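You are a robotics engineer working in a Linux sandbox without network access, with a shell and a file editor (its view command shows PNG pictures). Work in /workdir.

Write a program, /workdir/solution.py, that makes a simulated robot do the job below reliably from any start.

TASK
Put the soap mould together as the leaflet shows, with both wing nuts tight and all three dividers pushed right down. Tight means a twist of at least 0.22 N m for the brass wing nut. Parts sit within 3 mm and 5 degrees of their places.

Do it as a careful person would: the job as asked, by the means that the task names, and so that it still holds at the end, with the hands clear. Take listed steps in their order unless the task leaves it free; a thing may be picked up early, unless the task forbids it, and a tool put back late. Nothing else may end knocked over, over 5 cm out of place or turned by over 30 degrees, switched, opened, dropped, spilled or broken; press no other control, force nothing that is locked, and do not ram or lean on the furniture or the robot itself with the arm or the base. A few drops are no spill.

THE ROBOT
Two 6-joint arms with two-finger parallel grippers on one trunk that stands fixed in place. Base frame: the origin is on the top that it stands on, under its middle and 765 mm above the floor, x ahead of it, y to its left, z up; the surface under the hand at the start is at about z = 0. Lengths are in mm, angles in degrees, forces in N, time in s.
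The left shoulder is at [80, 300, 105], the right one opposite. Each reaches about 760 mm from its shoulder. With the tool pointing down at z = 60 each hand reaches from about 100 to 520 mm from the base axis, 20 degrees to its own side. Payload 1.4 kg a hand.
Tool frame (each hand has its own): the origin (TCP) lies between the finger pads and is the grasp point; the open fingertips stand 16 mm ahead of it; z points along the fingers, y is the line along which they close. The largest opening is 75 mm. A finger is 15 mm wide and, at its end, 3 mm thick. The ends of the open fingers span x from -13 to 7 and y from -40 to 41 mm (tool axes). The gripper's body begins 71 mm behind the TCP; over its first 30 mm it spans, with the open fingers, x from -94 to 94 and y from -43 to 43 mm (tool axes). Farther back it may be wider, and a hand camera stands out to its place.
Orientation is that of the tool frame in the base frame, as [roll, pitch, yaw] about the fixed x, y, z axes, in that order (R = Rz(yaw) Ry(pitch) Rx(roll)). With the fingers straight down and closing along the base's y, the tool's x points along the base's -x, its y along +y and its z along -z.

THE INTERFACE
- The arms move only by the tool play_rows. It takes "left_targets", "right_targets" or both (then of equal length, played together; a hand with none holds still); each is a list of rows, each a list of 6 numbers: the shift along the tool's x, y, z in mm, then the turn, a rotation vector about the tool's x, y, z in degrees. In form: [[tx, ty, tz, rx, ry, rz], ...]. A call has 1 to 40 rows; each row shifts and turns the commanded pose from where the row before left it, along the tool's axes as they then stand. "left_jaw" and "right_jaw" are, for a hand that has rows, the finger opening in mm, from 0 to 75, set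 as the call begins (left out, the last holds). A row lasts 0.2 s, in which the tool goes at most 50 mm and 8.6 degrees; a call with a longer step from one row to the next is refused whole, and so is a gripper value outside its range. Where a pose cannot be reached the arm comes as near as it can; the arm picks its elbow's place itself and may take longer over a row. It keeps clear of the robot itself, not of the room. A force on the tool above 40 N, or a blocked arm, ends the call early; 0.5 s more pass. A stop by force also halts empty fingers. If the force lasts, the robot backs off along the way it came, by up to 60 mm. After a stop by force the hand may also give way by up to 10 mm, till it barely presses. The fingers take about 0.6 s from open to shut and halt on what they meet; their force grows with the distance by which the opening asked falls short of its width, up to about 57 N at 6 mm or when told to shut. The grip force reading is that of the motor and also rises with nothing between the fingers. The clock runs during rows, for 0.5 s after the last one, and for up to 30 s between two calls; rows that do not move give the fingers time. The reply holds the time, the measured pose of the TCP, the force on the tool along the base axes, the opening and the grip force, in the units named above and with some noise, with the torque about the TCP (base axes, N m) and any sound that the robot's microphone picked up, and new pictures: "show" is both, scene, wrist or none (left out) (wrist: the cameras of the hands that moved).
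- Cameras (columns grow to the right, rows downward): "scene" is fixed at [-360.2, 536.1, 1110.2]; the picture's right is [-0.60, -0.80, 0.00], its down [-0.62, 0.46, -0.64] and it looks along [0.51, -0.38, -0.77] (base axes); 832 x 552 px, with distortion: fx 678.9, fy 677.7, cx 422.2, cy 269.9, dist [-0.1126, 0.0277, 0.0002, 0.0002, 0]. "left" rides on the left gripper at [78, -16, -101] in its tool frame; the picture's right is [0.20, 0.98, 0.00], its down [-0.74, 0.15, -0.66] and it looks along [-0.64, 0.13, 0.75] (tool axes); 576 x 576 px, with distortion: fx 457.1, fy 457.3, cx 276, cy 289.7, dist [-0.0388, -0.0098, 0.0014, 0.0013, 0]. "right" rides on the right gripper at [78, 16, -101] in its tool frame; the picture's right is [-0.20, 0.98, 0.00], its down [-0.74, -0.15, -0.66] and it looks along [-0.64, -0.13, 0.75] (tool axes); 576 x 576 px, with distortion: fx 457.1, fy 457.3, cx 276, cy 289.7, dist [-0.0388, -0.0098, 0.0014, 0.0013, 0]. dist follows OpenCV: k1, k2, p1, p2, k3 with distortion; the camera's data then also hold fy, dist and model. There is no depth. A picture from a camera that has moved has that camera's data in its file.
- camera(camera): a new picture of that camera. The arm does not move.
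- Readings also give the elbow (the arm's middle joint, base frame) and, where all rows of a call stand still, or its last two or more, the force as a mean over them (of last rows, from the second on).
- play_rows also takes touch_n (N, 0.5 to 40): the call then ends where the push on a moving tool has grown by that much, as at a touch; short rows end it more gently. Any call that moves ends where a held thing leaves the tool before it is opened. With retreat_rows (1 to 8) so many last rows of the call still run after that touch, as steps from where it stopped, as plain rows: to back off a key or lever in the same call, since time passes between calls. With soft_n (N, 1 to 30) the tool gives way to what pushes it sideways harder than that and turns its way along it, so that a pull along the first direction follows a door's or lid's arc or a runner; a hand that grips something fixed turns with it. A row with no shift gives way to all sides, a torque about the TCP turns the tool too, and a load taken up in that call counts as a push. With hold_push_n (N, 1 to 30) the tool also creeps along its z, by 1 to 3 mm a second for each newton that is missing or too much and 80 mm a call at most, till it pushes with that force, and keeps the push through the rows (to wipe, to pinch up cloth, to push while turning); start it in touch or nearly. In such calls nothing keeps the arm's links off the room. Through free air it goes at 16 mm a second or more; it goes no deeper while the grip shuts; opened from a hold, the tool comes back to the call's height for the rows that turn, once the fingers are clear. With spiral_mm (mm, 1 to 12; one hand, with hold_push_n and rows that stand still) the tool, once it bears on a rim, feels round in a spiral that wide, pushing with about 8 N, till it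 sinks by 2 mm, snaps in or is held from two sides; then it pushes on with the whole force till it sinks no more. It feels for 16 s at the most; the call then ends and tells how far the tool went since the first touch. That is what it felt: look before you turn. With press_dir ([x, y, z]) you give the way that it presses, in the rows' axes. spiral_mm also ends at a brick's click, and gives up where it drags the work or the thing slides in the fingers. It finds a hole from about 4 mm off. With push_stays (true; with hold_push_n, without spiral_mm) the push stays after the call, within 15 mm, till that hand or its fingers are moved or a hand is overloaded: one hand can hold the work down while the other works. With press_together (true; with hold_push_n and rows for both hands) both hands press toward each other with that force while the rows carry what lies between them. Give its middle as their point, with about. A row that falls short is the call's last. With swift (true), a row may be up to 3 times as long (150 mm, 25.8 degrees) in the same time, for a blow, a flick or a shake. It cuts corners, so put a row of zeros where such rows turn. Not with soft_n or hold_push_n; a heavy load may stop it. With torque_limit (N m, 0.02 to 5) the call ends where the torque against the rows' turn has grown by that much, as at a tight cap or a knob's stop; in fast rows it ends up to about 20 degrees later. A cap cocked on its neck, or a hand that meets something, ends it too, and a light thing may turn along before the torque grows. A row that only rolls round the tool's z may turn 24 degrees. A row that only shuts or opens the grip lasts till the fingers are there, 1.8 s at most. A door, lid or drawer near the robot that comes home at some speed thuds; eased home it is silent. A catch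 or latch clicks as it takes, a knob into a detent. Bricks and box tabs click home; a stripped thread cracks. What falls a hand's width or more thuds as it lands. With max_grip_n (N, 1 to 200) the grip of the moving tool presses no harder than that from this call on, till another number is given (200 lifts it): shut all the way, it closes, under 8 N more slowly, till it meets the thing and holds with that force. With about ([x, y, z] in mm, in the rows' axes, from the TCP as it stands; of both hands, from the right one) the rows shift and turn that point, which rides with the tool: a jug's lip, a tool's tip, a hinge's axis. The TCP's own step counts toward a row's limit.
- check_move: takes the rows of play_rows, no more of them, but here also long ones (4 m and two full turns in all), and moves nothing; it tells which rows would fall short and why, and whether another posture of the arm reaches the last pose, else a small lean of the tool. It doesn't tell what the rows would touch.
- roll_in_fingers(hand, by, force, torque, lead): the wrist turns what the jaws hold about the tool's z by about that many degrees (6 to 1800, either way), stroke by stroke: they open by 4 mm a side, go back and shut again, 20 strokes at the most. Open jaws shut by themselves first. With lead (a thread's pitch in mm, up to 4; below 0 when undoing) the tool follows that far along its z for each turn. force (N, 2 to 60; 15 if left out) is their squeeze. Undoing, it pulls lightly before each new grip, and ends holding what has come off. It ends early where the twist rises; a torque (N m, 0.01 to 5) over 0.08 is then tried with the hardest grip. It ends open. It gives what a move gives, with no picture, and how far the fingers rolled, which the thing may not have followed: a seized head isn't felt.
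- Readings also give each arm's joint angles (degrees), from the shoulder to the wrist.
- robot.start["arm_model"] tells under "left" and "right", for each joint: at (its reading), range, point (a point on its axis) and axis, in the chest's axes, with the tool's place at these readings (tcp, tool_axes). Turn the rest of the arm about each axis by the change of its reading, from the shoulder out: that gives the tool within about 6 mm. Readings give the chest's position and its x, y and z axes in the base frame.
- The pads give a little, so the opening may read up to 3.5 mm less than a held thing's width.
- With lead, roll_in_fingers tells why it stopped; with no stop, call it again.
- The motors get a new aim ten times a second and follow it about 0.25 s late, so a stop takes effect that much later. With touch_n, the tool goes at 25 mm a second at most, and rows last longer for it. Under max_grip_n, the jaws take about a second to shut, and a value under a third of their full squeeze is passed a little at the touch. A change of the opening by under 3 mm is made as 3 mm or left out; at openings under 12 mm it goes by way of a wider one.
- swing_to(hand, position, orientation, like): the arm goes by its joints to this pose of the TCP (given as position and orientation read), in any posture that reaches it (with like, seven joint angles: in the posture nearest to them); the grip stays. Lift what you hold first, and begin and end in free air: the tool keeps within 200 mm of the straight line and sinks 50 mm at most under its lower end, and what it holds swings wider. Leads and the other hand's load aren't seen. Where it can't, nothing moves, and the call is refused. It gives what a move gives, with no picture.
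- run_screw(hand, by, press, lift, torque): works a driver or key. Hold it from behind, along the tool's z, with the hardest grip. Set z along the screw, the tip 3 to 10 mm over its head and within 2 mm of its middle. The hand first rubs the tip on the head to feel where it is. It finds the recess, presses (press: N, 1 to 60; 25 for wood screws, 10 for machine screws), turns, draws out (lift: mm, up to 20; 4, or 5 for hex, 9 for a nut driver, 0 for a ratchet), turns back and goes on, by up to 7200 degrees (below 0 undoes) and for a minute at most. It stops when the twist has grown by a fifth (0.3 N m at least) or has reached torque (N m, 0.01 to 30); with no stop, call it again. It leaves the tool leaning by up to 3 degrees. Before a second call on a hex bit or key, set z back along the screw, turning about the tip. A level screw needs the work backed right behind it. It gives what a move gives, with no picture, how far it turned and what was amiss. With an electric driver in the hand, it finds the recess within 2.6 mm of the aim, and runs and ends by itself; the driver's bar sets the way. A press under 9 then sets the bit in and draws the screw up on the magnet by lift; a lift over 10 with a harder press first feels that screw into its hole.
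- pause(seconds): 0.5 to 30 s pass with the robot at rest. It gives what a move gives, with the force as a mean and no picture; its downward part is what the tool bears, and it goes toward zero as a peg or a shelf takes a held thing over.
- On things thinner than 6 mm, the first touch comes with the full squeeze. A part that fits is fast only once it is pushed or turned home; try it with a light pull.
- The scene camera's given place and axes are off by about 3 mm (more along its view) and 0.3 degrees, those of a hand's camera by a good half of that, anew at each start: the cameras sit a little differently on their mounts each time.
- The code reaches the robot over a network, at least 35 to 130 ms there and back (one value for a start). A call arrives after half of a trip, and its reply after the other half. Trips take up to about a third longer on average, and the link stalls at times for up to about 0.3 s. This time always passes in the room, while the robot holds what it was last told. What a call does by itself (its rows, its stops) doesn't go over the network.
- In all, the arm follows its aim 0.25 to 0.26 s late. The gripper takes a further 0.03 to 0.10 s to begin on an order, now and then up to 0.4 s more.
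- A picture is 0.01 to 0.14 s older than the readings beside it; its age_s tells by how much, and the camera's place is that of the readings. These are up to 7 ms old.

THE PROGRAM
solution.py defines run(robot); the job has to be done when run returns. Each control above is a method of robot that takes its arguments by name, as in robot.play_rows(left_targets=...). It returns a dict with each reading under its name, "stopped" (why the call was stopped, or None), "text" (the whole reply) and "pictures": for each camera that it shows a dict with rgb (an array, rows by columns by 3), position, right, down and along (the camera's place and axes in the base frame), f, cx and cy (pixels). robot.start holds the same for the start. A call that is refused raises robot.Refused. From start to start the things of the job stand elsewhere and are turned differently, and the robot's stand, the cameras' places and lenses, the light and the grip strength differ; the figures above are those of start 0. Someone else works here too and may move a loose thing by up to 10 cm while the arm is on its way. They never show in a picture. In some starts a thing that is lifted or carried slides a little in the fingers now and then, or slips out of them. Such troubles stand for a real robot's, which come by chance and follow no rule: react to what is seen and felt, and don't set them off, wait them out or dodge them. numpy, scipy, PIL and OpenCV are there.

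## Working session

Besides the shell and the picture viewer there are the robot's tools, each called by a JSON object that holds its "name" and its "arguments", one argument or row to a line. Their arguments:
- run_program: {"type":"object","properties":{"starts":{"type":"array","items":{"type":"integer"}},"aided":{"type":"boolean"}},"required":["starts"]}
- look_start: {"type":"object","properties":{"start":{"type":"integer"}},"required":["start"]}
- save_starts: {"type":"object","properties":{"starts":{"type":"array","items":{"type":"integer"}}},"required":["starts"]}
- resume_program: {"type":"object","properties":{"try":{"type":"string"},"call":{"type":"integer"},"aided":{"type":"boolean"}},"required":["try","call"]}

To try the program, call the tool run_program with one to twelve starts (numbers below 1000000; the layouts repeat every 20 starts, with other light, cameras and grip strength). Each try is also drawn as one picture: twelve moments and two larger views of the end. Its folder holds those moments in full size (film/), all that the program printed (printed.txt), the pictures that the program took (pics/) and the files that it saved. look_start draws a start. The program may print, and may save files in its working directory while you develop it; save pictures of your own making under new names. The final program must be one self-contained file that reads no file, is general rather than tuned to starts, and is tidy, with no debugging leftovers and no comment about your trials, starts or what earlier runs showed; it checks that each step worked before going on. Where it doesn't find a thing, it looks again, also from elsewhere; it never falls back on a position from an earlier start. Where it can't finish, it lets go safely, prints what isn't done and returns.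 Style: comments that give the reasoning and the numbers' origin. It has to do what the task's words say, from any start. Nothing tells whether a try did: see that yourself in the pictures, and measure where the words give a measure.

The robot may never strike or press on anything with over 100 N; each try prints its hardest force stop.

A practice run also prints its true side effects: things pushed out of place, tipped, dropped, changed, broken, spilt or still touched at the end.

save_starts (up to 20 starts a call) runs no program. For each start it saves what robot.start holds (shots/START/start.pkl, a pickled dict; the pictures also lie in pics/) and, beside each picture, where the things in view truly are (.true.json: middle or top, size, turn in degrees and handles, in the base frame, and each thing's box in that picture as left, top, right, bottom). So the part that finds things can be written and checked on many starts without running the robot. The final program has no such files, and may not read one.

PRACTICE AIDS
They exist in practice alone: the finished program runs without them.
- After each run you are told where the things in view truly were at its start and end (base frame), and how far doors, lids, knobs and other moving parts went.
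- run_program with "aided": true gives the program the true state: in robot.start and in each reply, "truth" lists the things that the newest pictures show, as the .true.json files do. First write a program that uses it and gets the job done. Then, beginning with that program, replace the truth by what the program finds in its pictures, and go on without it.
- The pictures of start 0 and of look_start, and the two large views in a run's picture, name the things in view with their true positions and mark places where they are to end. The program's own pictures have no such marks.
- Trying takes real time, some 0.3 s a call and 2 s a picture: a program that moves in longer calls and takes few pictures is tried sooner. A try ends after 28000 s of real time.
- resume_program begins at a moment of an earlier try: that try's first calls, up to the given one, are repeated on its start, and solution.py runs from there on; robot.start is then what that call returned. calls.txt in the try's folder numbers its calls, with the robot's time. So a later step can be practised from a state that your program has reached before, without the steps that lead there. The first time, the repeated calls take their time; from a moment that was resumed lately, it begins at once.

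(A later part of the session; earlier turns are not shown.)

```bash
cd /workdir && ls -la . src dev && cat src/10_geometry.py src/20_kinematics.py src/30_shapes.py
```

```text
.:
total 48
drwxr-xr-x  9 agent agent 4096 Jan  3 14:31 .
drwxr-xr-x 22 root  root  4096 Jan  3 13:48 ..
drwxr-xr-x  2 agent agent 4096 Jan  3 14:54 dev
drwxr-xr-x  2 agent agent 4096 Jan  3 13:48 pics
drwxr-xr-x  7 agent agent 4096 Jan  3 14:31 runs
drwxr-xr-x 22 agent agent 4096 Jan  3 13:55 shots
-rw-r--r--  1 agent agent 7712 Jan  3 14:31 solution.py
drwxr-xr-x  2 agent agent 4096 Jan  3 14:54 src
drwxr-xr-x  3 agent agent 4096 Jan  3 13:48 start0
drwxr-xr-x  2 agent agent 4096 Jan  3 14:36 v

dev:
total 172
drwxr-xr-x 2 agent agent  4096 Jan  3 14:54 .
drwxr-xr-x 9 agent agent  4096 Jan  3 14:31 ..
-rw-r--r-- 1 agent agent  1032 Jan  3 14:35 a1.py
-rw-r--r-- 1 agent agent  1105 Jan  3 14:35 a2.py
-rw-r--r-- 1 agent agent  1036 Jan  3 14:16 armerr.py
-rw-r--r-- 1 agent agent  2637 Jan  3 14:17 armerr2.py
-rw-r--r-- 1 agent agent 21447 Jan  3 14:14 bundle.pkl
-rw-r--r-- 1 agent agent  3016 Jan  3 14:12 bundle.py
-rw-r--r-- 1 agent agent 14996 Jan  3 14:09 cams0.pkl
-rw-r--r-- 1 agent agent   774 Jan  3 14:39 col.py
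-rw-r--r-- 1 agent agent  1489 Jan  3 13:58 e1.py
-rw-r--r-- 1 agent agent  2465 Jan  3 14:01 e2.py
-rw-r--r-- 1 agent agent  1173 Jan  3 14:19 e3.py
-rw-r--r-- 1 agent agent  1568 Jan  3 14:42 env.py
-rw-r--r-- 1 agent agent  2970 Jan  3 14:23 finger.py
-rw-r--r-- 1 agent agent  3991 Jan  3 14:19 lib0.py
-rw-r--r-- 1 agent agent  9189 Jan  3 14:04 meas.py
-rw-r--r-- 1 agent agent   790 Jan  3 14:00 mont.py
-rw-r--r-- 1 agent agent   576 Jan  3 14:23 nutfit.py
-rw-r--r-- 1 agent agent  1258 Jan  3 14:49 shapefit.py
-rw-r--r-- 1 agent agent   428 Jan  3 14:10 showb.py
-rw-r--r-- 1 agent agent   816 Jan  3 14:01 t1.py
-rw-r--r-- 1 agent agent   923 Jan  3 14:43 t2.py
-rw-r--r-- 1 agent agent   716 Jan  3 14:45 t3.py
-rw-r--r-- 1 agent agent   941 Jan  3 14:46 t4.py
-rw-r--r-- 1 agent agent   754 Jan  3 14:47 t5.py
-rw-r--r-- 1 agent agent  1390 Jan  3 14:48 t6.py
-rw-r--r-- 1 agent agent  2987 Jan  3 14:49 t7.py
-rw-r--r-- 1 agent agent  1632 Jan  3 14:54 t8.py
-rw-r--r-- 1 agent agent  1112 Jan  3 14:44 t_scene.py
-rw-r--r-- 1 agent agent   188 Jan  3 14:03 topng.py
-rw-r--r-- 1 agent agent  1538 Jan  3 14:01 vis0.py
-rw-r--r-- 1 agent agent  2271 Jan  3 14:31 x1.py

src:
total 92
drwxr-xr-x 2 agent agent  4096 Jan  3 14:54 .
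drwxr-xr-x 9 agent agent  4096 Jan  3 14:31 ..
-rw-r--r-- 1 agent agent  2736 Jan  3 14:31 10_geometry.py
-rw-r--r-- 1 agent agent  2705 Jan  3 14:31 20_kinematics.py
-rw-r--r-- 1 agent agent 10564 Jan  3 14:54 30_shapes.py
-rw-r--r-- 1 agent agent 20322 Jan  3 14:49 40_vision.py
-rw-r--r-- 1 agent agent 12979 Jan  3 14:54 50_world.py
-rw-r--r-- 1 agent agent 14206 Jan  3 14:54 60_arm.py
-rw-r--r-- 1 agent agent  9156 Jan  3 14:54 70_grasps.py
import itertools

import cv2
import numpy as np
from scipy.spatial import ConvexHull
from scipy.spatial.transform import Rotation


# ----------------------------------------------------------------------------
# Poses. Lengths are in mm, angles in degrees; a pose is a 4 x 4 matrix, and
# the helpers take stacks of them too.
# ----------------------------------------------------------------------------

X, Y, Z = 0, 1, 2
RAD = np.pi / 180
norm = np.linalg.norm


def shift(x=0.0, y=0.0, z=0.0):
    offset = np.stack(np.broadcast_arrays(x, y, z), -1)
    T = np.zeros(offset.shape[:-1] + (4, 4)) + np.eye(4)
    T[..., :3, 3] = offset
    return T


def turn(axis, degrees):
    a = np.radians(degrees)
    i, j = (axis + 1) % 3, (axis + 2) % 3
    T = np.zeros(np.shape(a) + (4, 4)) + np.eye(4)
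    T[..., i, i] = T[..., j, j] = np.cos(a)
    T[..., j, i] = np.sin(a)
    T[..., i, j] = -np.sin(a)
    return T


def inverse(T):
    out = np.array(T)
    out[..., :3, :3] = np.swapaxes(T[..., :3, :3], -1, -2)
    out[..., :3, 3:] = -out[..., :3, :3] @ T[..., :3, 3:]
    return out


def apply(T, points):
    """Points (n x 3) carried by a pose, or by each pose of a stack."""
    return points @ np.swapaxes(T[..., :3, :3], -1, -2) + T[..., None, :3, 3]


def to_pose(vector):
    """The pose for a shift and a rotation vector, as in a row of play_rows."""
    v = np.asarray(vector, float)
    T = shift(v[..., 0], v[..., 1], v[..., 2])
    R = Rotation.from_rotvec(v[..., 3:].reshape(-1, 3) * RAD).as_matrix()
    T[..., :3, :3] = R.reshape(v.shape[:-1] + (3, 3))
    return T


def to_vector(T):
    r = Rotation.from_matrix(T[..., :3, :3].reshape(-1, 3, 3)).as_rotvec() / RAD
    return np.concatenate([T[..., :3, 3], r.reshape(T.shape[:-2] + (3,))], -1)


def between(A, B, fractions):
    """Poses on the straight way from A to B."""
    return A @ to_pose(np.multiply.outer(fractions, to_vector(inverse(A) @ B)))


def apart(A, B):
    """Distance and angle between two poses."""
    v = to_vector(inverse(A) @ B)
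    return norm(v[..., :3], axis=-1), norm(v[..., 3:], axis=-1)


def adjoint(T):
    """Turns a small motion in the axes of T into the same motion in the outer axes."""
    R = T[:3, :3]
    A = np.zeros((6, 6))
    A[:3, :3] = A[3:, 3:] = R
    A[:3, 3:] = np.cross(T[:3, 3], R.T).T * RAD
    return A


def unit(v):
    return v / np.maximum(norm(v, axis=-1, keepdims=True), 1e-9)


def grid(*axes):
    """All combinations of the given values, one array for each argument."""
    return [a.ravel() for a in np.meshgrid(*axes, indexing="ij")]


def yaw_of(T):
    return np.degrees(np.arctan2(T[..., 1, 0], T[..., 0, 0]))


def tilt_of(T):
    return np.degrees(np.arccos(np.clip(T[..., 2, 2], -1, 1)))


# ----------------------------------------------------------------------------
# Kinematics. Link lengths and ranges are those of robot.start["arm_model"],
# squared up so that joints 2 to 4 are parallel and axes 5 and 6 meet, which
# gives the joint angles in closed form. side is +1 (left) or -1 (right).
# ----------------------------------------------------------------------------

LOWER = np.array([-148.0, -88, 2, -88, 2, -118])
UPPER = np.array([173.0, 118, 175, 88, 178, 118])
SHOULDER = (20.0, 0.0, 105.0)
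UPPER_ARM = 264.0
FOREARM = (-60.2, 0.0, 245.2)
WRIST = 74.5
HAND = shift(44.1, 0, 166)
DOWN = turn(Y, 180)             # fingers straight down, closing along y


def foot(side):
    return shift(60, 300 * side, 0)


def chain(side, q):
    """The frames behind each of the six joints, and last the tool's."""
    q = np.moveaxis(np.asarray(q, float), -1, 0)
    steps = [foot(side) @ turn(Z, -side * q[0]),
             shift(*SHOULDER) @ turn(Y, q[1]),
             shift(z=UPPER_ARM) @ turn(Y, q[2]),
             shift(*FOREARM) @ turn(Y, q[3]),
             shift(z=WRIST) @ turn(X, -side * (q[4] - 90)),
             turn(Z, -side * q[5]),
             HAND]
    return list(itertools.accumulate(steps, np.matmul))


def joint_motions(side, frames):
    """6 x 6: how the hand moves, in the outer axes, for a degree of each joint."""
    axes = ((Z, -side), (Y, 1), (Y, 1), (Y, 1), (X, -side), (Z, -side))
    return np.array([sign * adjoint(F)[:, 3 + k] for F, (k, sign) in zip(frames, axes)]).T


def solve_joints(side, T):
    """Joint angles (elbow up) for tool poses; NaN where the arm is too short."""
    W = inverse(foot(side)) @ T @ inverse(HAND)
    heading = np.degrees(np.arctan2(W[..., 1, 3], W[..., 0, 3]))
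    W = inverse(shift(*SHOULDER)) @ turn(Z, -heading) @ W
    pitch = np.degrees(np.arctan2(W[..., 0, 2], W[..., 2, 2])) % 360
    sway = np.degrees(np.arcsin(np.clip(-W[..., 1, 2], -1, 1)))
    roll = np.degrees(np.arctan2(W[..., 1, 0], W[..., 1, 1]))
    x = W[..., 0, 3] - WRIST * np.sin(pitch * RAD)
    z = W[..., 2, 3] - WRIST * np.cos(pitch * RAD)
    a, b = UPPER_ARM, norm(FOREARM)
    cosine = (x * x + z * z - a * a - b * b) / (2 * a * b)
    bend = np.arccos(np.where(np.abs(cosine) < 1, cosine, np.nan))
    q2 = np.degrees(np.arctan2(x, z) - np.arctan2(b * np.sin(bend), a + b * np.cos(bend)))
    q3 = np.degrees(bend - np.arctan2(FOREARM[0], FOREARM[2]))
    return np.stack([-side * heading, q2, q3, pitch - q2 - q3, 90 - side * sway, -side * roll], -1)


def joint_margin(q):
    """Degrees left to the nearest end of a joint's range (negative: out of reach)."""
    return np.nan_to_num(np.minimum(q - LOWER, UPPER - q).min(-1), nan=-180.0)


# ----------------------------------------------------------------------------
# Shapes, as unions of convex pieces. The sizes are measured on the parts by
# fitting their edges in close pictures. Each part's frame has z = 0 at its
# foot, x along its length and y across it.
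# ----------------------------------------------------------------------------

def box(xs, ys, zs):
    return np.array(list(itertools.product(xs, ys, zs)), float)


def both(half, middle=0.0):
    return middle - half, middle + half


def circle(x, y, z, radius, count=20):
    a = np.linspace(0, 2 * np.pi, count + 1)
    return np.c_[x + radius * np.cos(a), y + radius * np.sin(a), z + 0 * a]


def rod(x, y, radius, zs, count=20):
    return np.vstack([circle(x, y, z, radius, count)[:-1] for z in zs])


def comb(length, thickness, height, slots, width, span):
    """A plate with slots of that width, which reach over span in z."""
    ys = both(thickness / 2)
    xs = [-length / 2] + [x for s in slots for x in both(width / 2, s)] + [length / 2]
    spine = (0, span[0]) if span[0] > 0 else (span[1], height)
    return [box(both(length / 2), ys, spine)] + [box(xs[i:i + 2], ys, span) for i in range(0, len(xs), 2)]


def hull_edges(hull):
    """(from, to, normal, normal) for the edges of a convex hull, without its faces' diagonals."""
    for i, neighbours in enumerate(hull.neighbors):
        for j in neighbours[neighbours > i]:
            m, n = hull.equations[[i, j], :3]
            if m @ n < 0.9999:
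                a, b = np.intersect1d(hull.simplices[i], hull.simplices[j])
                yield hull.points[a], hull.points[b], m, n


COLOURS = ("wood", "felt", "blue", "white", "brass")


class Shape:
    """Convex pieces, with points along the edges that a picture can show.

    marks are lines that lie on a face, like the rim of a hole: (points, normal).
    """

    def __init__(self, pieces, marks=(), step=3.0, colour="wood"):
        self.pieces = pieces
        self.corners = np.vstack(pieces)
        self.middle = (self.corners.min(0) + self.corners.max(0)) / 2
        self.radius = norm(self.corners - self.middle, axis=1).max()
        hulls = [ConvexHull(p) for p in pieces]
        faces = [np.unique(h.equations.round(5), axis=0) for h in hulls]
        self.planes = np.vstack(faces)
        self.first_plane = np.cumsum([0] + [len(f) for f in faces[:-1]])
        edges = [e for h in hulls for e in hull_edges(h)]
        edges += [(a, b, n, n) for line, n in marks for a, b in zip(line, line[1:])]
        a, b, m, n = np.array(edges, float).transpose(1, 0, 2)
        counts = np.ceil(norm(b - a, axis=1) / step).astype(int)
        edge = np.repeat(np.arange(len(a)), counts)
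        along = np.concatenate([(np.arange(c) + 0.5) / c for c in counts])
        points = a[edge] + along[:, None] * (b - a)[edge]
        m, n = m[edge], n[edge]
        # An edge is real where an odd number of the four quarters round it is
        # solid; with an even number it is a seam in a face, or buried.
        solid = sum(self.depth(points + 0.03 * d) > 0 for d in (m - n, n - m, m + n))
        cosine = (m * n).sum(1)
        keep = (solid % 2 == 0) | (cosine > 0.9999)
        self.points, self.edge = points[keep], edge[keep]
        self.tangents = unit(b - a)[self.edge]
        self.normals = np.stack([m, n], 1)[keep]
        # Facets under 35 degrees apart stand for a round surface.
        self.rounded = ((cosine > 0.82) & (cosine < 0.9999))[keep]
        self.spacing = (norm(b - a, axis=1) / counts)[self.edge]
        self.skin = self.scatter(hulls, 400 if self.radius > 150 else 160)
        self.colours = np.full(len(self.skin), COLOURS.index(colour))

    def scatter(self, hulls, count):
        """Points strewn evenly over the surface, at which a picture should have the shape's colour."""
        random = np.random.default_rng(0)
        triangles = np.concatenate([h.points[h.simplices] for h in hulls])
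        normals = np.concatenate([h.equations[:, :3] for h in hulls])
        areas = norm(np.cross(triangles[:, 1] - triangles[:, 0], triangles[:, 2] - triangles[:, 0]), axis=1)
        i = random.choice(len(areas), 4 * count, p=areas / areas.sum())
        points = np.einsum("nj,njk->nk", random.dirichlet((1, 1, 1), len(i)), triangles[i])
        return points[self.depth(points + 0.1 * normals[i]) < 0][:count]

    def depth(self, points):
        """How far inside the shape the points lie (negative: outside)."""
        heights = points @ self.planes[:, :3].T + self.planes[:, 3]
        return -np.maximum.reduceat(heights, self.first_plane, -1).min(-1)

    def hides(self, eye, points, slack=0.25):
        """Which points the shape hides from the eye; slack spares those on its surface."""
        slope = (points - eye) @ self.planes[:, :3].T
        slope[slope == 0] = 1e-9
        t = -(self.planes[:, :3] @ eye + self.planes[:, 3] + slack) / slope
        enter = np.maximum.reduceat(np.where(slope < 0, t, 0), self.first_plane, 1)
        leave = np.minimum.reduceat(np.where(slope > 0, t, 1), self.first_plane, 1)
        return (np.maximum(enter, 0) < np.minimum(leave, 1)).any(1)

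    def facing(self, eye):
        """The edge points that can show from there; round surfaces show only their outline."""
        front = np.einsum("nfk,nk->nf", self.normals, eye - self.points) > 0
        return np.flatnonzero(np.where(self.rounded, front[:, 0] != front[:, 1], front.any(1)))


UP = (0.0, 0.0, 1.0)
BASE_TOP, GROOVE_FLOOR, GROOVE_Y = 20.0, 16.0, 51.2
STUD_X, STUD_TOP = 122.3, 92.0
NOTCH_X, SLOT_X = 99.2, 31.1
WALL_TOP = 76.0                 # of the sides and ends, once in the mould
BOARD_TOP = 8.0
WING_TIP = (22.7, 15.7)         # radius and height of a wing's outermost point


def base_shape():
    """It is 280 x 170, but its rounded edges show 0.4 mm further in."""
    length, width = 139.6, 84.6
    groove, upper = both(6.35, GROOVE_Y), (GROOVE_FLOOR, BASE_TOP)
    pieces = [box(both(length), both(width), (0.5, GROOVE_FLOOR)), box(both(length), both(groove[0]), upper)]
    for s in (-1, 1):
        pieces += [box(both(length), (s * groove[1], s * width), upper), rod(s * STUD_X, 0, 3.9, (BASE_TOP, STUD_TOP - 1))]
        pieces += [box((t * 120.9, t * length), (s * groove[0], s * groove[1]), upper) for t in (-1, 1)]
    return Shape(pieces)


def end_shape():
    """The lug lies toward -y, the two ribs toward +y."""
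    lug = box(both(14.75), (-37, -6), (44, 56))
    ribs = [box((s * 2.45, s * 7.45), (6, 10), (0, 54)) for s in (-1, 1)]
    plate = comb(150, 12, 56, both(GROOVE_Y), 12.8, (0, 29))
    return Shape(plate + [lug] + ribs, [(circle(0, NOTCH_X - STUD_X, 56, 4.7, 12), UP)])


def nut_shape():
    """z is the thread's axis and the wings lie along x."""
    wing = ((7.9, 4), (19.5, 8.5), WING_TIP, (20, 22.5), (12, 21.8), (7.9, 13))
    wings = [np.array([(s * r, y, z) for r, z in wing for y in both(2.25)]) for s in (-1, 1)]
    bore = [(circle(0, 0, 11, 4.3, 12), UP), (circle(0, 0, 0, 4.3, 12), (0, 0, -1))]
    return Shape([rod(0, 0, 8.8, (0, 11))] + wings, bore, step=1.5, colour="brass")


def board_shape(racks):
    """A felt board with racks, each two rails: (x, y, length, gap)."""
    rails = [box(both(length / 2, x), (y + s * gap / 2, y + s * (gap / 2 + 6.2)), (BOARD_TOP, 23))
             for x, y, length, gap in racks for s in (-1, 1)]
    felt = np.array([(132.2 * x, 102.2 * y, BOARD_TOP) for x, y in ((1, 1), (-1, 1), (-1, -1), (1, -1), (1, 1))])
    shape = Shape([box(both(140), both(110), (0, BOARD_TOP))] + rails, [(felt, UP)])
    shape.colours[(np.abs(shape.skin) < felt[0] + 0.01).all(1)] = COLOURS.index("felt")
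    return shape


def leaflet_shape():
    """A panel that leans back; it is cut into strips so that a map of heights shows the slope."""
    zs = np.linspace(0, 265, 12)
    return Shape([np.array([(x, y, z) for z in pair for x in both(210) for y in both(2, 94 - 0.575 * z)])
                  for pair in zip(zs, zs[1:])], step=8.0, colour="white")


# Where the parts stand on their boards.
LEFT_RACKS = {"side": [(0, 0), (0, 70)], "long": [(0, -70)]}
RIGHT_RACKS = {"end": [(40, 75), (40, 5)], "short": [(-60, -78), (65, -78)]}

SHAPES = {
    "base": base_shape(),
    "side": Shape(comb(240, 12, 60, both(NOTCH_X), 13, (32, 60))),
    "end": end_shape(),
    "long": Shape(comb(185, 4, 68, both(SLOT_X), 4.7, (34, 68)), colour="white"),
    "short": Shape(comb(88.5, 4, 68, [0], 4.8, (0, 34)), colour="blue"),
    "nut": nut_shape(),
    "left board": board_shape([(x, y, 140, 12.3) for x, y in LEFT_RACKS["side"]]
                              + [(x, y, 120, 4.3) for x, y in LEFT_RACKS["long"]]),
    "right board": board_shape([(x + d, y, 15.6, 12.7) for x, y in RIGHT_RACKS["end"] for d in both(28.2)]
                               + [(x, y, 70, 4.5) for x, y in RIGHT_RACKS["short"]]),
    "leaflet": leaflet_shape(),
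}

# The robot's own outline. A finger (that on +y, its pad at y = 0) has at each
# z its back x, the y of its inner face and the y of its outer face.
FINGER_FRONT = 4.4
FINGER_TIP = 17.0
FINGER_PROFILE = ((FINGER_TIP, -6, 0.3, 1.8), (15, -9, 0.3, 3.5), (1, -21.4, 0.4, 6.2), (-9, -30.6, 1.1, 8),
                  (-19, -39.7, 1.7, 12), (-34, -53.6, 2.7, 18.4), (-50, -70, 3, 24), (-71, -94, 3, 29))
FINGER = [np.array([(x, y, z) for z, back, *ys in pair for x in (back, FINGER_FRONT) for y in ys])
          for pair in zip(FINGER_PROFILE, FINGER_PROFILE[1:])]
PALM = [box((-94, 8), both(45), (-92, -66)), rod(-44, 0, 31, (-200, -92), 8)]
MAST = [rod(0, 0, 45, (0, 100), 12), np.vstack([circle(0, 0, 75, 26), circle(-162, 0, 545, 26)]),
        box((-190, -65), both(55), (540, 715))]


def hand_pieces(opening):
    return [(p + (0, opening / 2, 0)) * (1, s, 1) for p in FINGER for s in (-1, 1)] + PALM


def camera_pieces(side):
    """The camera's case behind its lens, and the bracket that carries it."""
    return [box((65, 105), both(22, -16 * side), (-132, -88)), box((-15, 70), both(18), (-135, -112))]


def arm_balls(frames):
    """Centres and radii of balls that cover the arm from its foot to the wrist."""
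    joints = [F[..., :3, 3] for F in frames]
    elbow = apply(frames[2], np.array([[FOREARM[0], 0, 40]]))[..., 0, :]
    links = ((joints[0], joints[1], 3, 48), (joints[1], joints[2], 8, 42),
             (elbow, joints[3], 7, 38), (joints[3], joints[4], 2, 45))
    centres = [a + (b - a) * t for a, b, count, _ in links for t in np.linspace(0, 1, count)]
    return np.stack(centres, -2), np.array([r for _, _, count, r in links for _ in range(count)], float)
```

```bash
cd /workdir && cat src/40_vision.py
```

```text
# ----------------------------------------------------------------------------
# Pictures
# ----------------------------------------------------------------------------

BINS = 12                       # edge directions told apart, 15 degrees each


def camera_pose(picture):
    T = shift(*picture["position"])
    axes = np.array([picture[k] for k in ("right", "down", "along")]).T
    T[:3, :3] = Rotation.from_matrix(axes).as_matrix()
    return T


def bin_of(tangents):
    """The direction bin of the normal to these directions in a picture."""
    return np.rint(np.arctan2(tangents[..., 0], -tangents[..., 1]) * BINS / np.pi).astype(int) % BINS


class Lens:
    """A camera without its distortion, and what the robot hides from it."""

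    def __init__(self, picture, scale=1.0):
        self.size = np.rint(np.array(picture["rgb"].shape[1::-1]) * scale).astype(int)
        self.focal = np.array([picture["f"], picture.get("fy", picture["f"])]) * scale
        self.centre = (np.array([picture["cx"], picture["cy"]]) + 0.5) * scale - 0.5
        self.blocked = np.full(self.size[::-1], np.inf, np.float32)

    def project(self, points):
        return points[..., :2] / np.maximum(points[..., 2:], 1.0) * self.focal + self.centre

    def cells(self, pixels):
        u, v = np.moveaxis(np.clip(pixels + 0.5, 0, self.size - 1).astype(int), -1, 0)
        return v, u

    def block(self, pieces, balls=()):
        """Marks what lies behind these pieces and balls (camera axes) as hidden, and the rim too."""
        shapes = [(p[:, 2].mean(), cv2.convexHull(self.project(p).clip(-3000, 3000).astype(np.int32)))
                  for p in pieces if p[:, 2].max() > 15 and p[:, 2].min() > -25]
        for centre, radius in balls:
            if centre[2] > radius + 20:
                ring = circle(*centre, radius * norm(centre) / centre[2], 12)
                shapes.append((centre[2], self.project(ring).clip(-3000, 3000).astype(np.int32)))
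        self.blocked[:] = np.inf
        for depth, outline in sorted(shapes, key=lambda s: -s[0]):
            cv2.fillConvexPoly(self.blocked, outline, max(float(depth) - 25, 0.0))
        self.blocked[[0, -1]] = self.blocked[:, [0, -1]] = 0
        self.blocked = cv2.erode(self.blocked, np.ones((9, 9), np.uint8))

    def shows(self, pixels, depths):
        return (depths > 20) & (depths < self.blocked[self.cells(pixels)])


class View(Lens):
    """A picture with its edges, arranged to give the nearest one of any direction at once."""

    def __init__(self, picture, camera, scale=1.0):
        super().__init__(picture, scale)
        self.picture, self.camera = picture, camera
        K = np.array([[picture["f"], 0, picture["cx"]], [0, picture.get("fy", picture["f"]), picture["cy"]], [0, 0, 1]])
        rgb = cv2.undistort(np.ascontiguousarray(picture["rgb"]), K, np.array(picture.get("dist", np.zeros(5)), float))
        self.rgb = cv2.resize(rgb, tuple(map(int, self.size)), interpolation=cv2.INTER_AREA)
        self.smooth = cv2.GaussianBlur(self.rgb.astype(np.float32), (0, 0), 0.8)
        self.colours = None
        self.find_edges()

    def find_edges(self):
        gx, gy = (cv2.Sobel(self.smooth, cv2.CV_32F, i, 1 - i) / 8 for i in (1, 0))
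        xx, xy, yy = ((a * b).sum(2) for a, b in ((gx, gx), (gx, gy), (gy, gy)))
        angle = 0.5 * np.arctan2(cv2.GaussianBlur(2 * xy, (0, 0), 1.2), cv2.GaussianBlur(xx - yy, (0, 0), 1.2))
        c, s = np.cos(angle), np.sin(angle)
        slope = np.sqrt(np.maximum(xx * c * c + 2 * xy * c * s + yy * s * s, 0))
        v, u = np.indices(slope.shape, np.float32)
        before, after = (cv2.remap(slope, u + k * c, v + k * s, cv2.INTER_LINEAR) for k in (-1, 1))
        # The flattest quarter of the picture tells how grainy this camera is.
        floor = max(2.0, 2.5 * np.percentile(slope, 25))
        ridge = (slope > floor) & (slope >= before) & (slope > after)
        peak, before, after = slope[ridge], before[ridge], after[ridge]
        fine = 0.5 * (after - before) / (2 * peak - before - after)
        # Entry 0 stands for "no edge at all".
        self.edges = np.vstack([[-1e4, -1e4], np.c_[u[ridge] + fine * c[ridge], v[ridge] + fine * s[ridge]]]).astype(np.float32)
        self.strength = np.r_[0, peak ** 2 / (peak ** 2 + (2 * floor) ** 2)].astype(np.float32)
        rows, columns = np.nonzero(ridge)
        self.nearest = np.zeros((BINS,) + slope.shape, np.int32)
        for k in range(BINS):
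            chosen = np.flatnonzero(np.abs(np.sin(angle[ridge] - k * np.pi / BINS)) < np.sin(15 * RAD))
            if len(chosen):
                free = np.ones(slope.shape, np.uint8)
                free[rows[chosen], columns[chosen]] = 0
                labels = cv2.distanceTransformWithLabels(free, cv2.DIST_L2, 3, labelType=cv2.DIST_LABEL_PIXEL)[1]
                self.nearest[k] = chosen[labels - 1] + 1

    def match(self, pixels, bins):
        """For each pixel the way to the nearest edge of its direction, and that edge's strength."""
        found = self.nearest[(bins,) + self.cells(pixels)]
        return self.edges[found] - pixels, self.strength[found]

    def classes(self):
        """For each of COLOURS a map: above 0 where the picture has that colour, else -0.5."""
        if self.colours is None:
            # Ratios don't depend on shade; their ranges leave room for a camera's colour cast.
            r, g, b = np.moveaxis(np.log(self.smooth + 4), -1, 0)
            red, yellow = r - g, g - b
            found = np.array([(red > 0.1) & (yellow > 0.15),
                              (red < 0.15) & (red > -0.3) & (yellow > -0.02) & (yellow < 0.4) & (g < np.log(165)),
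                              (red < -0.12) & (yellow < 0.02),
                              (np.abs(red) < 0.16) & (np.abs(yellow) < 0.16) & (g > np.log(120)),
                              (yellow > 0.45) & (yellow > 2 * red + 0.1)])
            # The table is wood too, so that colour proves little.
            self.colours = np.where(found, np.float32([0.1, 0.5, 0.5, 0.5, 0.5])[:, None, None], np.float32(-0.5))
        return self.colours

    def colour_match(self, points, colours):
        """How well points (camera axes) have their materials' colours; 0 where they are hidden."""
        pixels = self.project(points)
        return self.shows(pixels, points[..., 2]) * self.classes()[(colours,) + self.cells(pixels)]


# ----------------------------------------------------------------------------
# The estimate. The arms' readings are off by degrees and the fits are tight to
# half a millimetre, so everything is measured from pictures: one Kalman filter
# holds small corrections to a tree of frames (arms, cameras, things), and each
# picture corrects all of them by the edges that it shows.
# ----------------------------------------------------------------------------

class Estimate:
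    SIZE = 176

    def __init__(self):
        self.mean = np.zeros(self.SIZE)
        self.spread = np.zeros((self.SIZE, self.SIZE))      # the covariance
        self.used = 0

    def allot(self, count):
        self.used += count
        return slice(self.used - count, self.used)

    def forget(self, slots, keep=0.0):
        self.mean[slots] *= keep
        self.spread[slots] *= keep
        self.spread[:, slots] *= keep


def sigmas(across, up, tilt, yaw):
    return np.array([across, across, up, tilt, tilt, yaw], float)


class Frame:
    """A pose: that of the parent frame, then a given one, then an estimated correction."""

    def __init__(self, estimate, parent=None, local=None, sigma=(0,) * 6):
        self.estimate, self.slots = estimate, estimate.allot(6)
        self.place(parent, shift() if local is None else local, sigma)

    def place(self, parent, local, sigma, pivot=None):
        self.parent, self.local = parent, local
        self.estimate.forget(self.slots)
        self.loosen(sigma, pivot)

    def loosen(self, sigma, pivot=None):
        """Adds doubt, given about a frame in the parent (else in the parent's axes, about this origin)."""
        A = adjoint(inverse(self.local) @ (shift(*self.local[:3, 3]) if pivot is None else pivot)) * sigma
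        self.estimate.spread[self.slots, self.slots] += A @ A.T

    def relative(self):
        return self.local @ to_pose(self.estimate.mean[self.slots])

    def pose(self):
        return self.parent.pose() @ self.relative() if self.parent else self.relative()

    def motion(self):
        """6 x SIZE: how this frame moves, in the outer axes, with each entry of the estimate."""
        M = self.parent.motion() if self.parent else np.zeros((6, Estimate.SIZE))
        M[:, self.slots] += adjoint(self.pose())
        return M

    def rides_on(self, other):
        return self is other or (self.parent is not None and self.parent.rides_on(other))


class Joints(Frame):
    """An arm's hand, from its joint readings plus each joint's offset, scale error and sag."""

    def __init__(self, estimate, side):
        self.estimate, self.side, self.q = estimate, side, None
        self.parent = Frame(estimate, sigma=sigmas(3, 3, 0.5, 0.5))
        self.slots = estimate.allot(18)
        # The brief gives 2 to 6 degrees at the hand; fixed offsets make most of that.
        estimate.spread[self.slots, self.slots] = np.diag([2.2 ** 2] * 6 + [0.8 ** 2] * 12)

    @staticmethod
    def terms(q):
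        """6 x 18 for each posture: what each entry of the estimate adds to each joint."""
        T = np.zeros(q.shape + (18,))
        six = np.arange(6)
        T[..., six, six] = 1
        T[..., six, six + 6] = (q - (30, 10, 90, 80, 90, 0)) / 90
        # Each link's weight bends the joints before it, by the sine of its lean.
        leans = np.sin((np.cumsum(q[..., 1:4], -1) - (0, 14, 0)) * RAD)
        T[..., [1, 1, 2, 1, 2, 3], six + 12] = leans[..., [0, 1, 1, 2, 2, 2]]
        return T

    def true(self, q):
        return q + self.terms(q) @ self.estimate.mean[self.slots]

    def relative(self):
        return chain(self.side, self.true(self.q))[-1]

    def motion(self):
        M = self.parent.motion()
        turns = joint_motions(self.side, chain(self.side, self.true(self.q)))
        M[:, self.slots] += adjoint(self.parent.pose()) @ turns @ self.terms(self.q)
        return M


class Body(Frame):
    def __init__(self, estimate, kind, shape=None):
        super().__init__(estimate)
        self.kind, self.shape = kind, shape or SHAPES[kind]
        self.known = False      # whether its pose is known well enough to look for its edges
        self.done = False       # whether it is in its place in the mould

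    def middle(self):
        return apply(self.pose(), self.shape.middle[None])[0]

    def doubt(self):
        """In mm: how well its place is known if all else were known exactly."""
        spread, own = self.estimate.spread, np.zeros(Estimate.SIZE, bool)
        own[self.slots] = True
        link = spread[own][:, ~own]
        left = spread[own][:, own] - link @ np.linalg.solve(spread[~own][:, ~own] + 1e-6 * np.eye((~own).sum()), link.T)
        return np.sqrt(np.diag(left)[:3].max().clip(0))


class Screen:
    """Bodies as things that hide others from a camera."""

    def __init__(self, camera, bodies):
        poses = [inverse(camera) @ b.pose() for b in bodies]
        self.items = [(b.shape, inverse(T), apply(T, b.shape.middle[None])[0]) for b, T in zip(bodies, poses)]

    def visible(self, points):
        """The numbers of those points (camera axes) that no body hides."""
        keep, rays = np.arange(len(points)), unit(points)
        for shape, back, middle in self.items:
            near = np.flatnonzero(middle @ middle - (rays[keep] @ middle) ** 2 < shape.radius ** 2)
            if len(near):
                keep = np.delete(keep, near[shape.hides(back[:3, 3], apply(back, points[keep[near]]))])
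        return keep


def skin_in_sight(camera, bodies, screens):
    """The bodies' surface points that no screen hides (camera axes), and their colours."""
    points = np.vstack([apply(inverse(camera) @ b.pose(), b.shape.skin) for b in bodies])
    keep = Screen(camera, screens).visible(points)
    return points[keep], np.concatenate([b.shape.colours for b in bodies])[keep]


class Contour:
    """The edge points of some bodies that a camera should see, about 4 pixels apart."""

    def __init__(self, lens, camera, bodies, screens, anywhere=False):
        parts = [(np.zeros((0, 3)), np.zeros((0, 2)), np.zeros(0, int), np.zeros(0, int))]
        for number, body in enumerate(bodies):
            shape, T = body.shape, inverse(camera) @ body.pose()
            i = shape.facing(inverse(T)[:3, 3])
            points = apply(T, shape.points[i])
            pixels = lens.project(points)
            tangents = lens.project(apply(T, shape.points[i] + shape.tangents[i])) - pixels
            stride = np.rint(4 / np.maximum(norm(tangents, axis=1) * shape.spacing[i], 0.1)).clip(1)
            keep = (anywhere | lens.shows(pixels, points[:, 2])) & (i % stride == 0)
            parts.append((points[keep], unit(tangents[keep]), shape.edge[i[keep]], np.full(keep.sum(), number)))
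        parts = [np.concatenate(p) for p in zip(*parts)]
        keep = Screen(camera, screens).visible(parts[0])
        self.points, tangents, edges, self.owner = (p[keep] for p in parts)
        self.pixels, self.depths = lens.project(self.points), self.points[:, 2]
        self.normals, self.bins = tangents[:, ::-1] * (-1, 1), bin_of(tangents)
        # Points on one edge share their errors, so a long edge counts less than its length.
        _, edges, counts = np.unique(edges * len(bodies) + self.owner, return_inverse=True, return_counts=True)
        self.weights = (counts[edges] + 4.0) ** -0.5

    def rates(self, lens, camera, bodies):
        """n x 2 x SIZE: how the points' pixels move with each entry of the estimate."""
        x, y, z = self.points.T
        o = np.zeros_like(z)
        along = np.array([[1 / z, o, -x / z ** 2], [o, 1 / z, -y / z ** 2]]).transpose(2, 0, 1) * lens.focal[:, None]
        rates = np.concatenate([along, np.cross(self.points[:, None], along) * RAD], 2)
        out = np.zeros((len(z), 2, Estimate.SIZE))
        into_camera, own = adjoint(inverse(camera.pose())), camera.motion()
        for number in np.unique(self.owner):
            mine = self.owner == number
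            out[mine] = rates[mine] @ (into_camera @ (bodies[number].motion() - own))
        return out


SHARP = 1.2         # pixels: how far a right model's edges lie from the picture's
CHANCE = 0.25       # how well a wrong pose matches on average, on this grainy table


def agreement(gaps, strength, width=SHARP):
    return strength * np.exp(-0.5 * (gaps ** 2).sum(-1) / width ** 2)


class Fit:
    """Fits the estimate to one picture. It works in z, the change counted in standard deviations."""

    def __init__(self, estimate, view, bodies, screens, spread=None):
        self.estimate, self.view, self.bodies, self.screens = estimate, view, list(bodies), screens
        values, vectors = np.linalg.eigh(estimate.spread if spread is None else spread)
        self.root = (vectors * np.sqrt(values.clip(0)))[:, values > 1e-9]
        self.prior, self.z = estimate.mean.copy(), np.zeros(self.root.shape[1])
        self.random = np.random.default_rng(0)
        self.move(0)

    def move(self, step):
        self.z = self.z + step
        self.estimate.mean = self.prior + self.root @ self.z
        self.contour = c = Contour(self.view, self.view.camera.pose(), self.bodies, self.screens)
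        self.rates = c.rates(self.view, self.view.camera, self.bodies) @ self.root

    def equations(self, chosen, step, width=SHARP):
        """The normal equations for a further step, from the prior and the chosen points."""
        c, rates = self.contour, self.rates[chosen]
        gaps, strength = self.view.match(c.pixels[chosen] + rates @ step, c.bins[chosen])
        weights = c.weights[chosen] * strength / width ** 2 / (1 + 0.5 * (gaps ** 2).sum(1) / width ** 2) ** 2
        across = np.einsum("nik,ni->nk", rates, c.normals[chosen])
        return (np.eye(len(step)) + across.T @ (across * weights[:, None]),
                across.T @ (weights * (gaps * c.normals[chosen]).sum(1)) - self.z - step)

    def polish(self, widths=(2.0, 1.5, SHARP, SHARP, SHARP)):
        step = np.zeros_like(self.z)
        for width in widths:
            step = step + np.linalg.solve(*self.equations(slice(None), step, width))
        self.move(step)

    def search(self, group, count=3000):
        """Finds the best fit for a group of bodies, among those that the other bodies allow.

        Parallel edges give many false local fits, so it draws many guesses,
        lets the best ones settle, and then does the same round the winner.
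        """
        c = self.contour
        mine = np.isin(c.owner, [self.bodies.index(b) for b in group if b in self.bodies])
        if mine.sum() < 8:
            return
        H, g = self.equations(~mine, np.zeros_like(self.z))
        centre, root = np.linalg.solve(H, g), np.linalg.inv(np.linalg.cholesky(H)).T
        i = self.random.permutation(np.flatnonzero(mine))[:320]
        weights = c.weights[i] * mine.sum() / len(i)
        rates = self.rates[i] @ root
        _, sizes, ways = np.linalg.svd(np.einsum("nik,ni->nk", rates, c.normals[i]), full_matrices=False)
        sizes = sizes / np.sqrt(len(i))
        if sizes[0] < 0.5:
            return
        ways = ways[:min(12, (sizes > 0.15).sum())].T
        rates = (rates @ ways).astype(np.float32)
        across = np.einsum("nik,ni->nk", rates, c.normals[i])
        # Guesses are counted from the present fit, which lies at `now` in the prior.
        now = -ways.T @ np.linalg.solve(root, centre)

        def evaluate(guesses, width):
            pixels = c.pixels[i].astype(np.float32) + np.tensordot((guesses - now).astype(np.float32), rates, (1, 2))
            gaps, strength = self.view.match(pixels, c.bins[i])
            shown = self.view.shows(pixels, c.depths[i]) * weights
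            scores = (shown * (agreement(gaps, strength, width) - CHANCE)).sum(1) - 0.5 * (guesses ** 2).sum(1)
            return scores, gaps, shown * strength

        def settle(guesses, widths):
            for width in widths:
                _, gaps, w = evaluate(guesses, width)
                w = w / width ** 2 / (1 + 0.5 * (gaps ** 2).sum(-1) / width ** 2) ** 2
                H = (w[:, None] * across.T) @ across + np.eye(len(now))
                g = (w * (gaps * c.normals[i]).sum(-1)) @ across - guesses
                guesses = guesses + np.linalg.solve(H, g[..., None])[..., 0]
            return guesses[np.argsort(-evaluate(guesses, 1.5)[0])]

        best = now[None]
        for reach in (1.3, 0.4, 0.15):
            width = np.clip(0.25 * reach * sizes[0], 1.5, 4.0)
            draws = int(np.clip(40 * reach * sizes[0] ** 1.5, 60, count))
            around = best[self.random.integers(len(best), size=draws)] * (reach < 1)
            # Some guesses differ in a few directions only: that is how a fit slides along its edges.
            varied = self.random.random((draws, len(now))) < (1 if reach > 1 else 0.4)
            guesses = around + np.where(varied, reach, 0.02) * self.random.standard_normal(varied.shape)
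            guesses = guesses[np.argsort(-evaluate(guesses, width)[0])[:max(24, draws // 25)]]
            best = settle(np.vstack([best, guesses]), (width, width, 0.7 * width + 0.45, 2.0, 1.5, 1.5))[:6]
        self.move(root @ ways @ (best[0] - now))

    def verdict(self):
        """For each body: the weight of its edges in view, and the share that the picture bears out."""
        c = self.contour
        found = agreement(*self.view.match(c.pixels, c.bins), 1.5)
        shown, met = (np.bincount(c.owner, w, len(self.bodies)) for w in (c.weights, c.weights * found))
        return {b: (s, m / max(s, 1e-9)) for b, s, m in zip(self.bodies, shown, met)}

    def score(self):
        return sum(shown * (share - CHANCE) for shown, share in self.verdict().values()) - 0.5 * self.z @ self.z

    def commit(self):
        H, _ = self.equations(slice(None), np.zeros_like(self.z))
        self.estimate.spread = self.root @ np.linalg.solve(H, self.root.T)

    def undo(self):
        self.estimate.mean = self.prior
```

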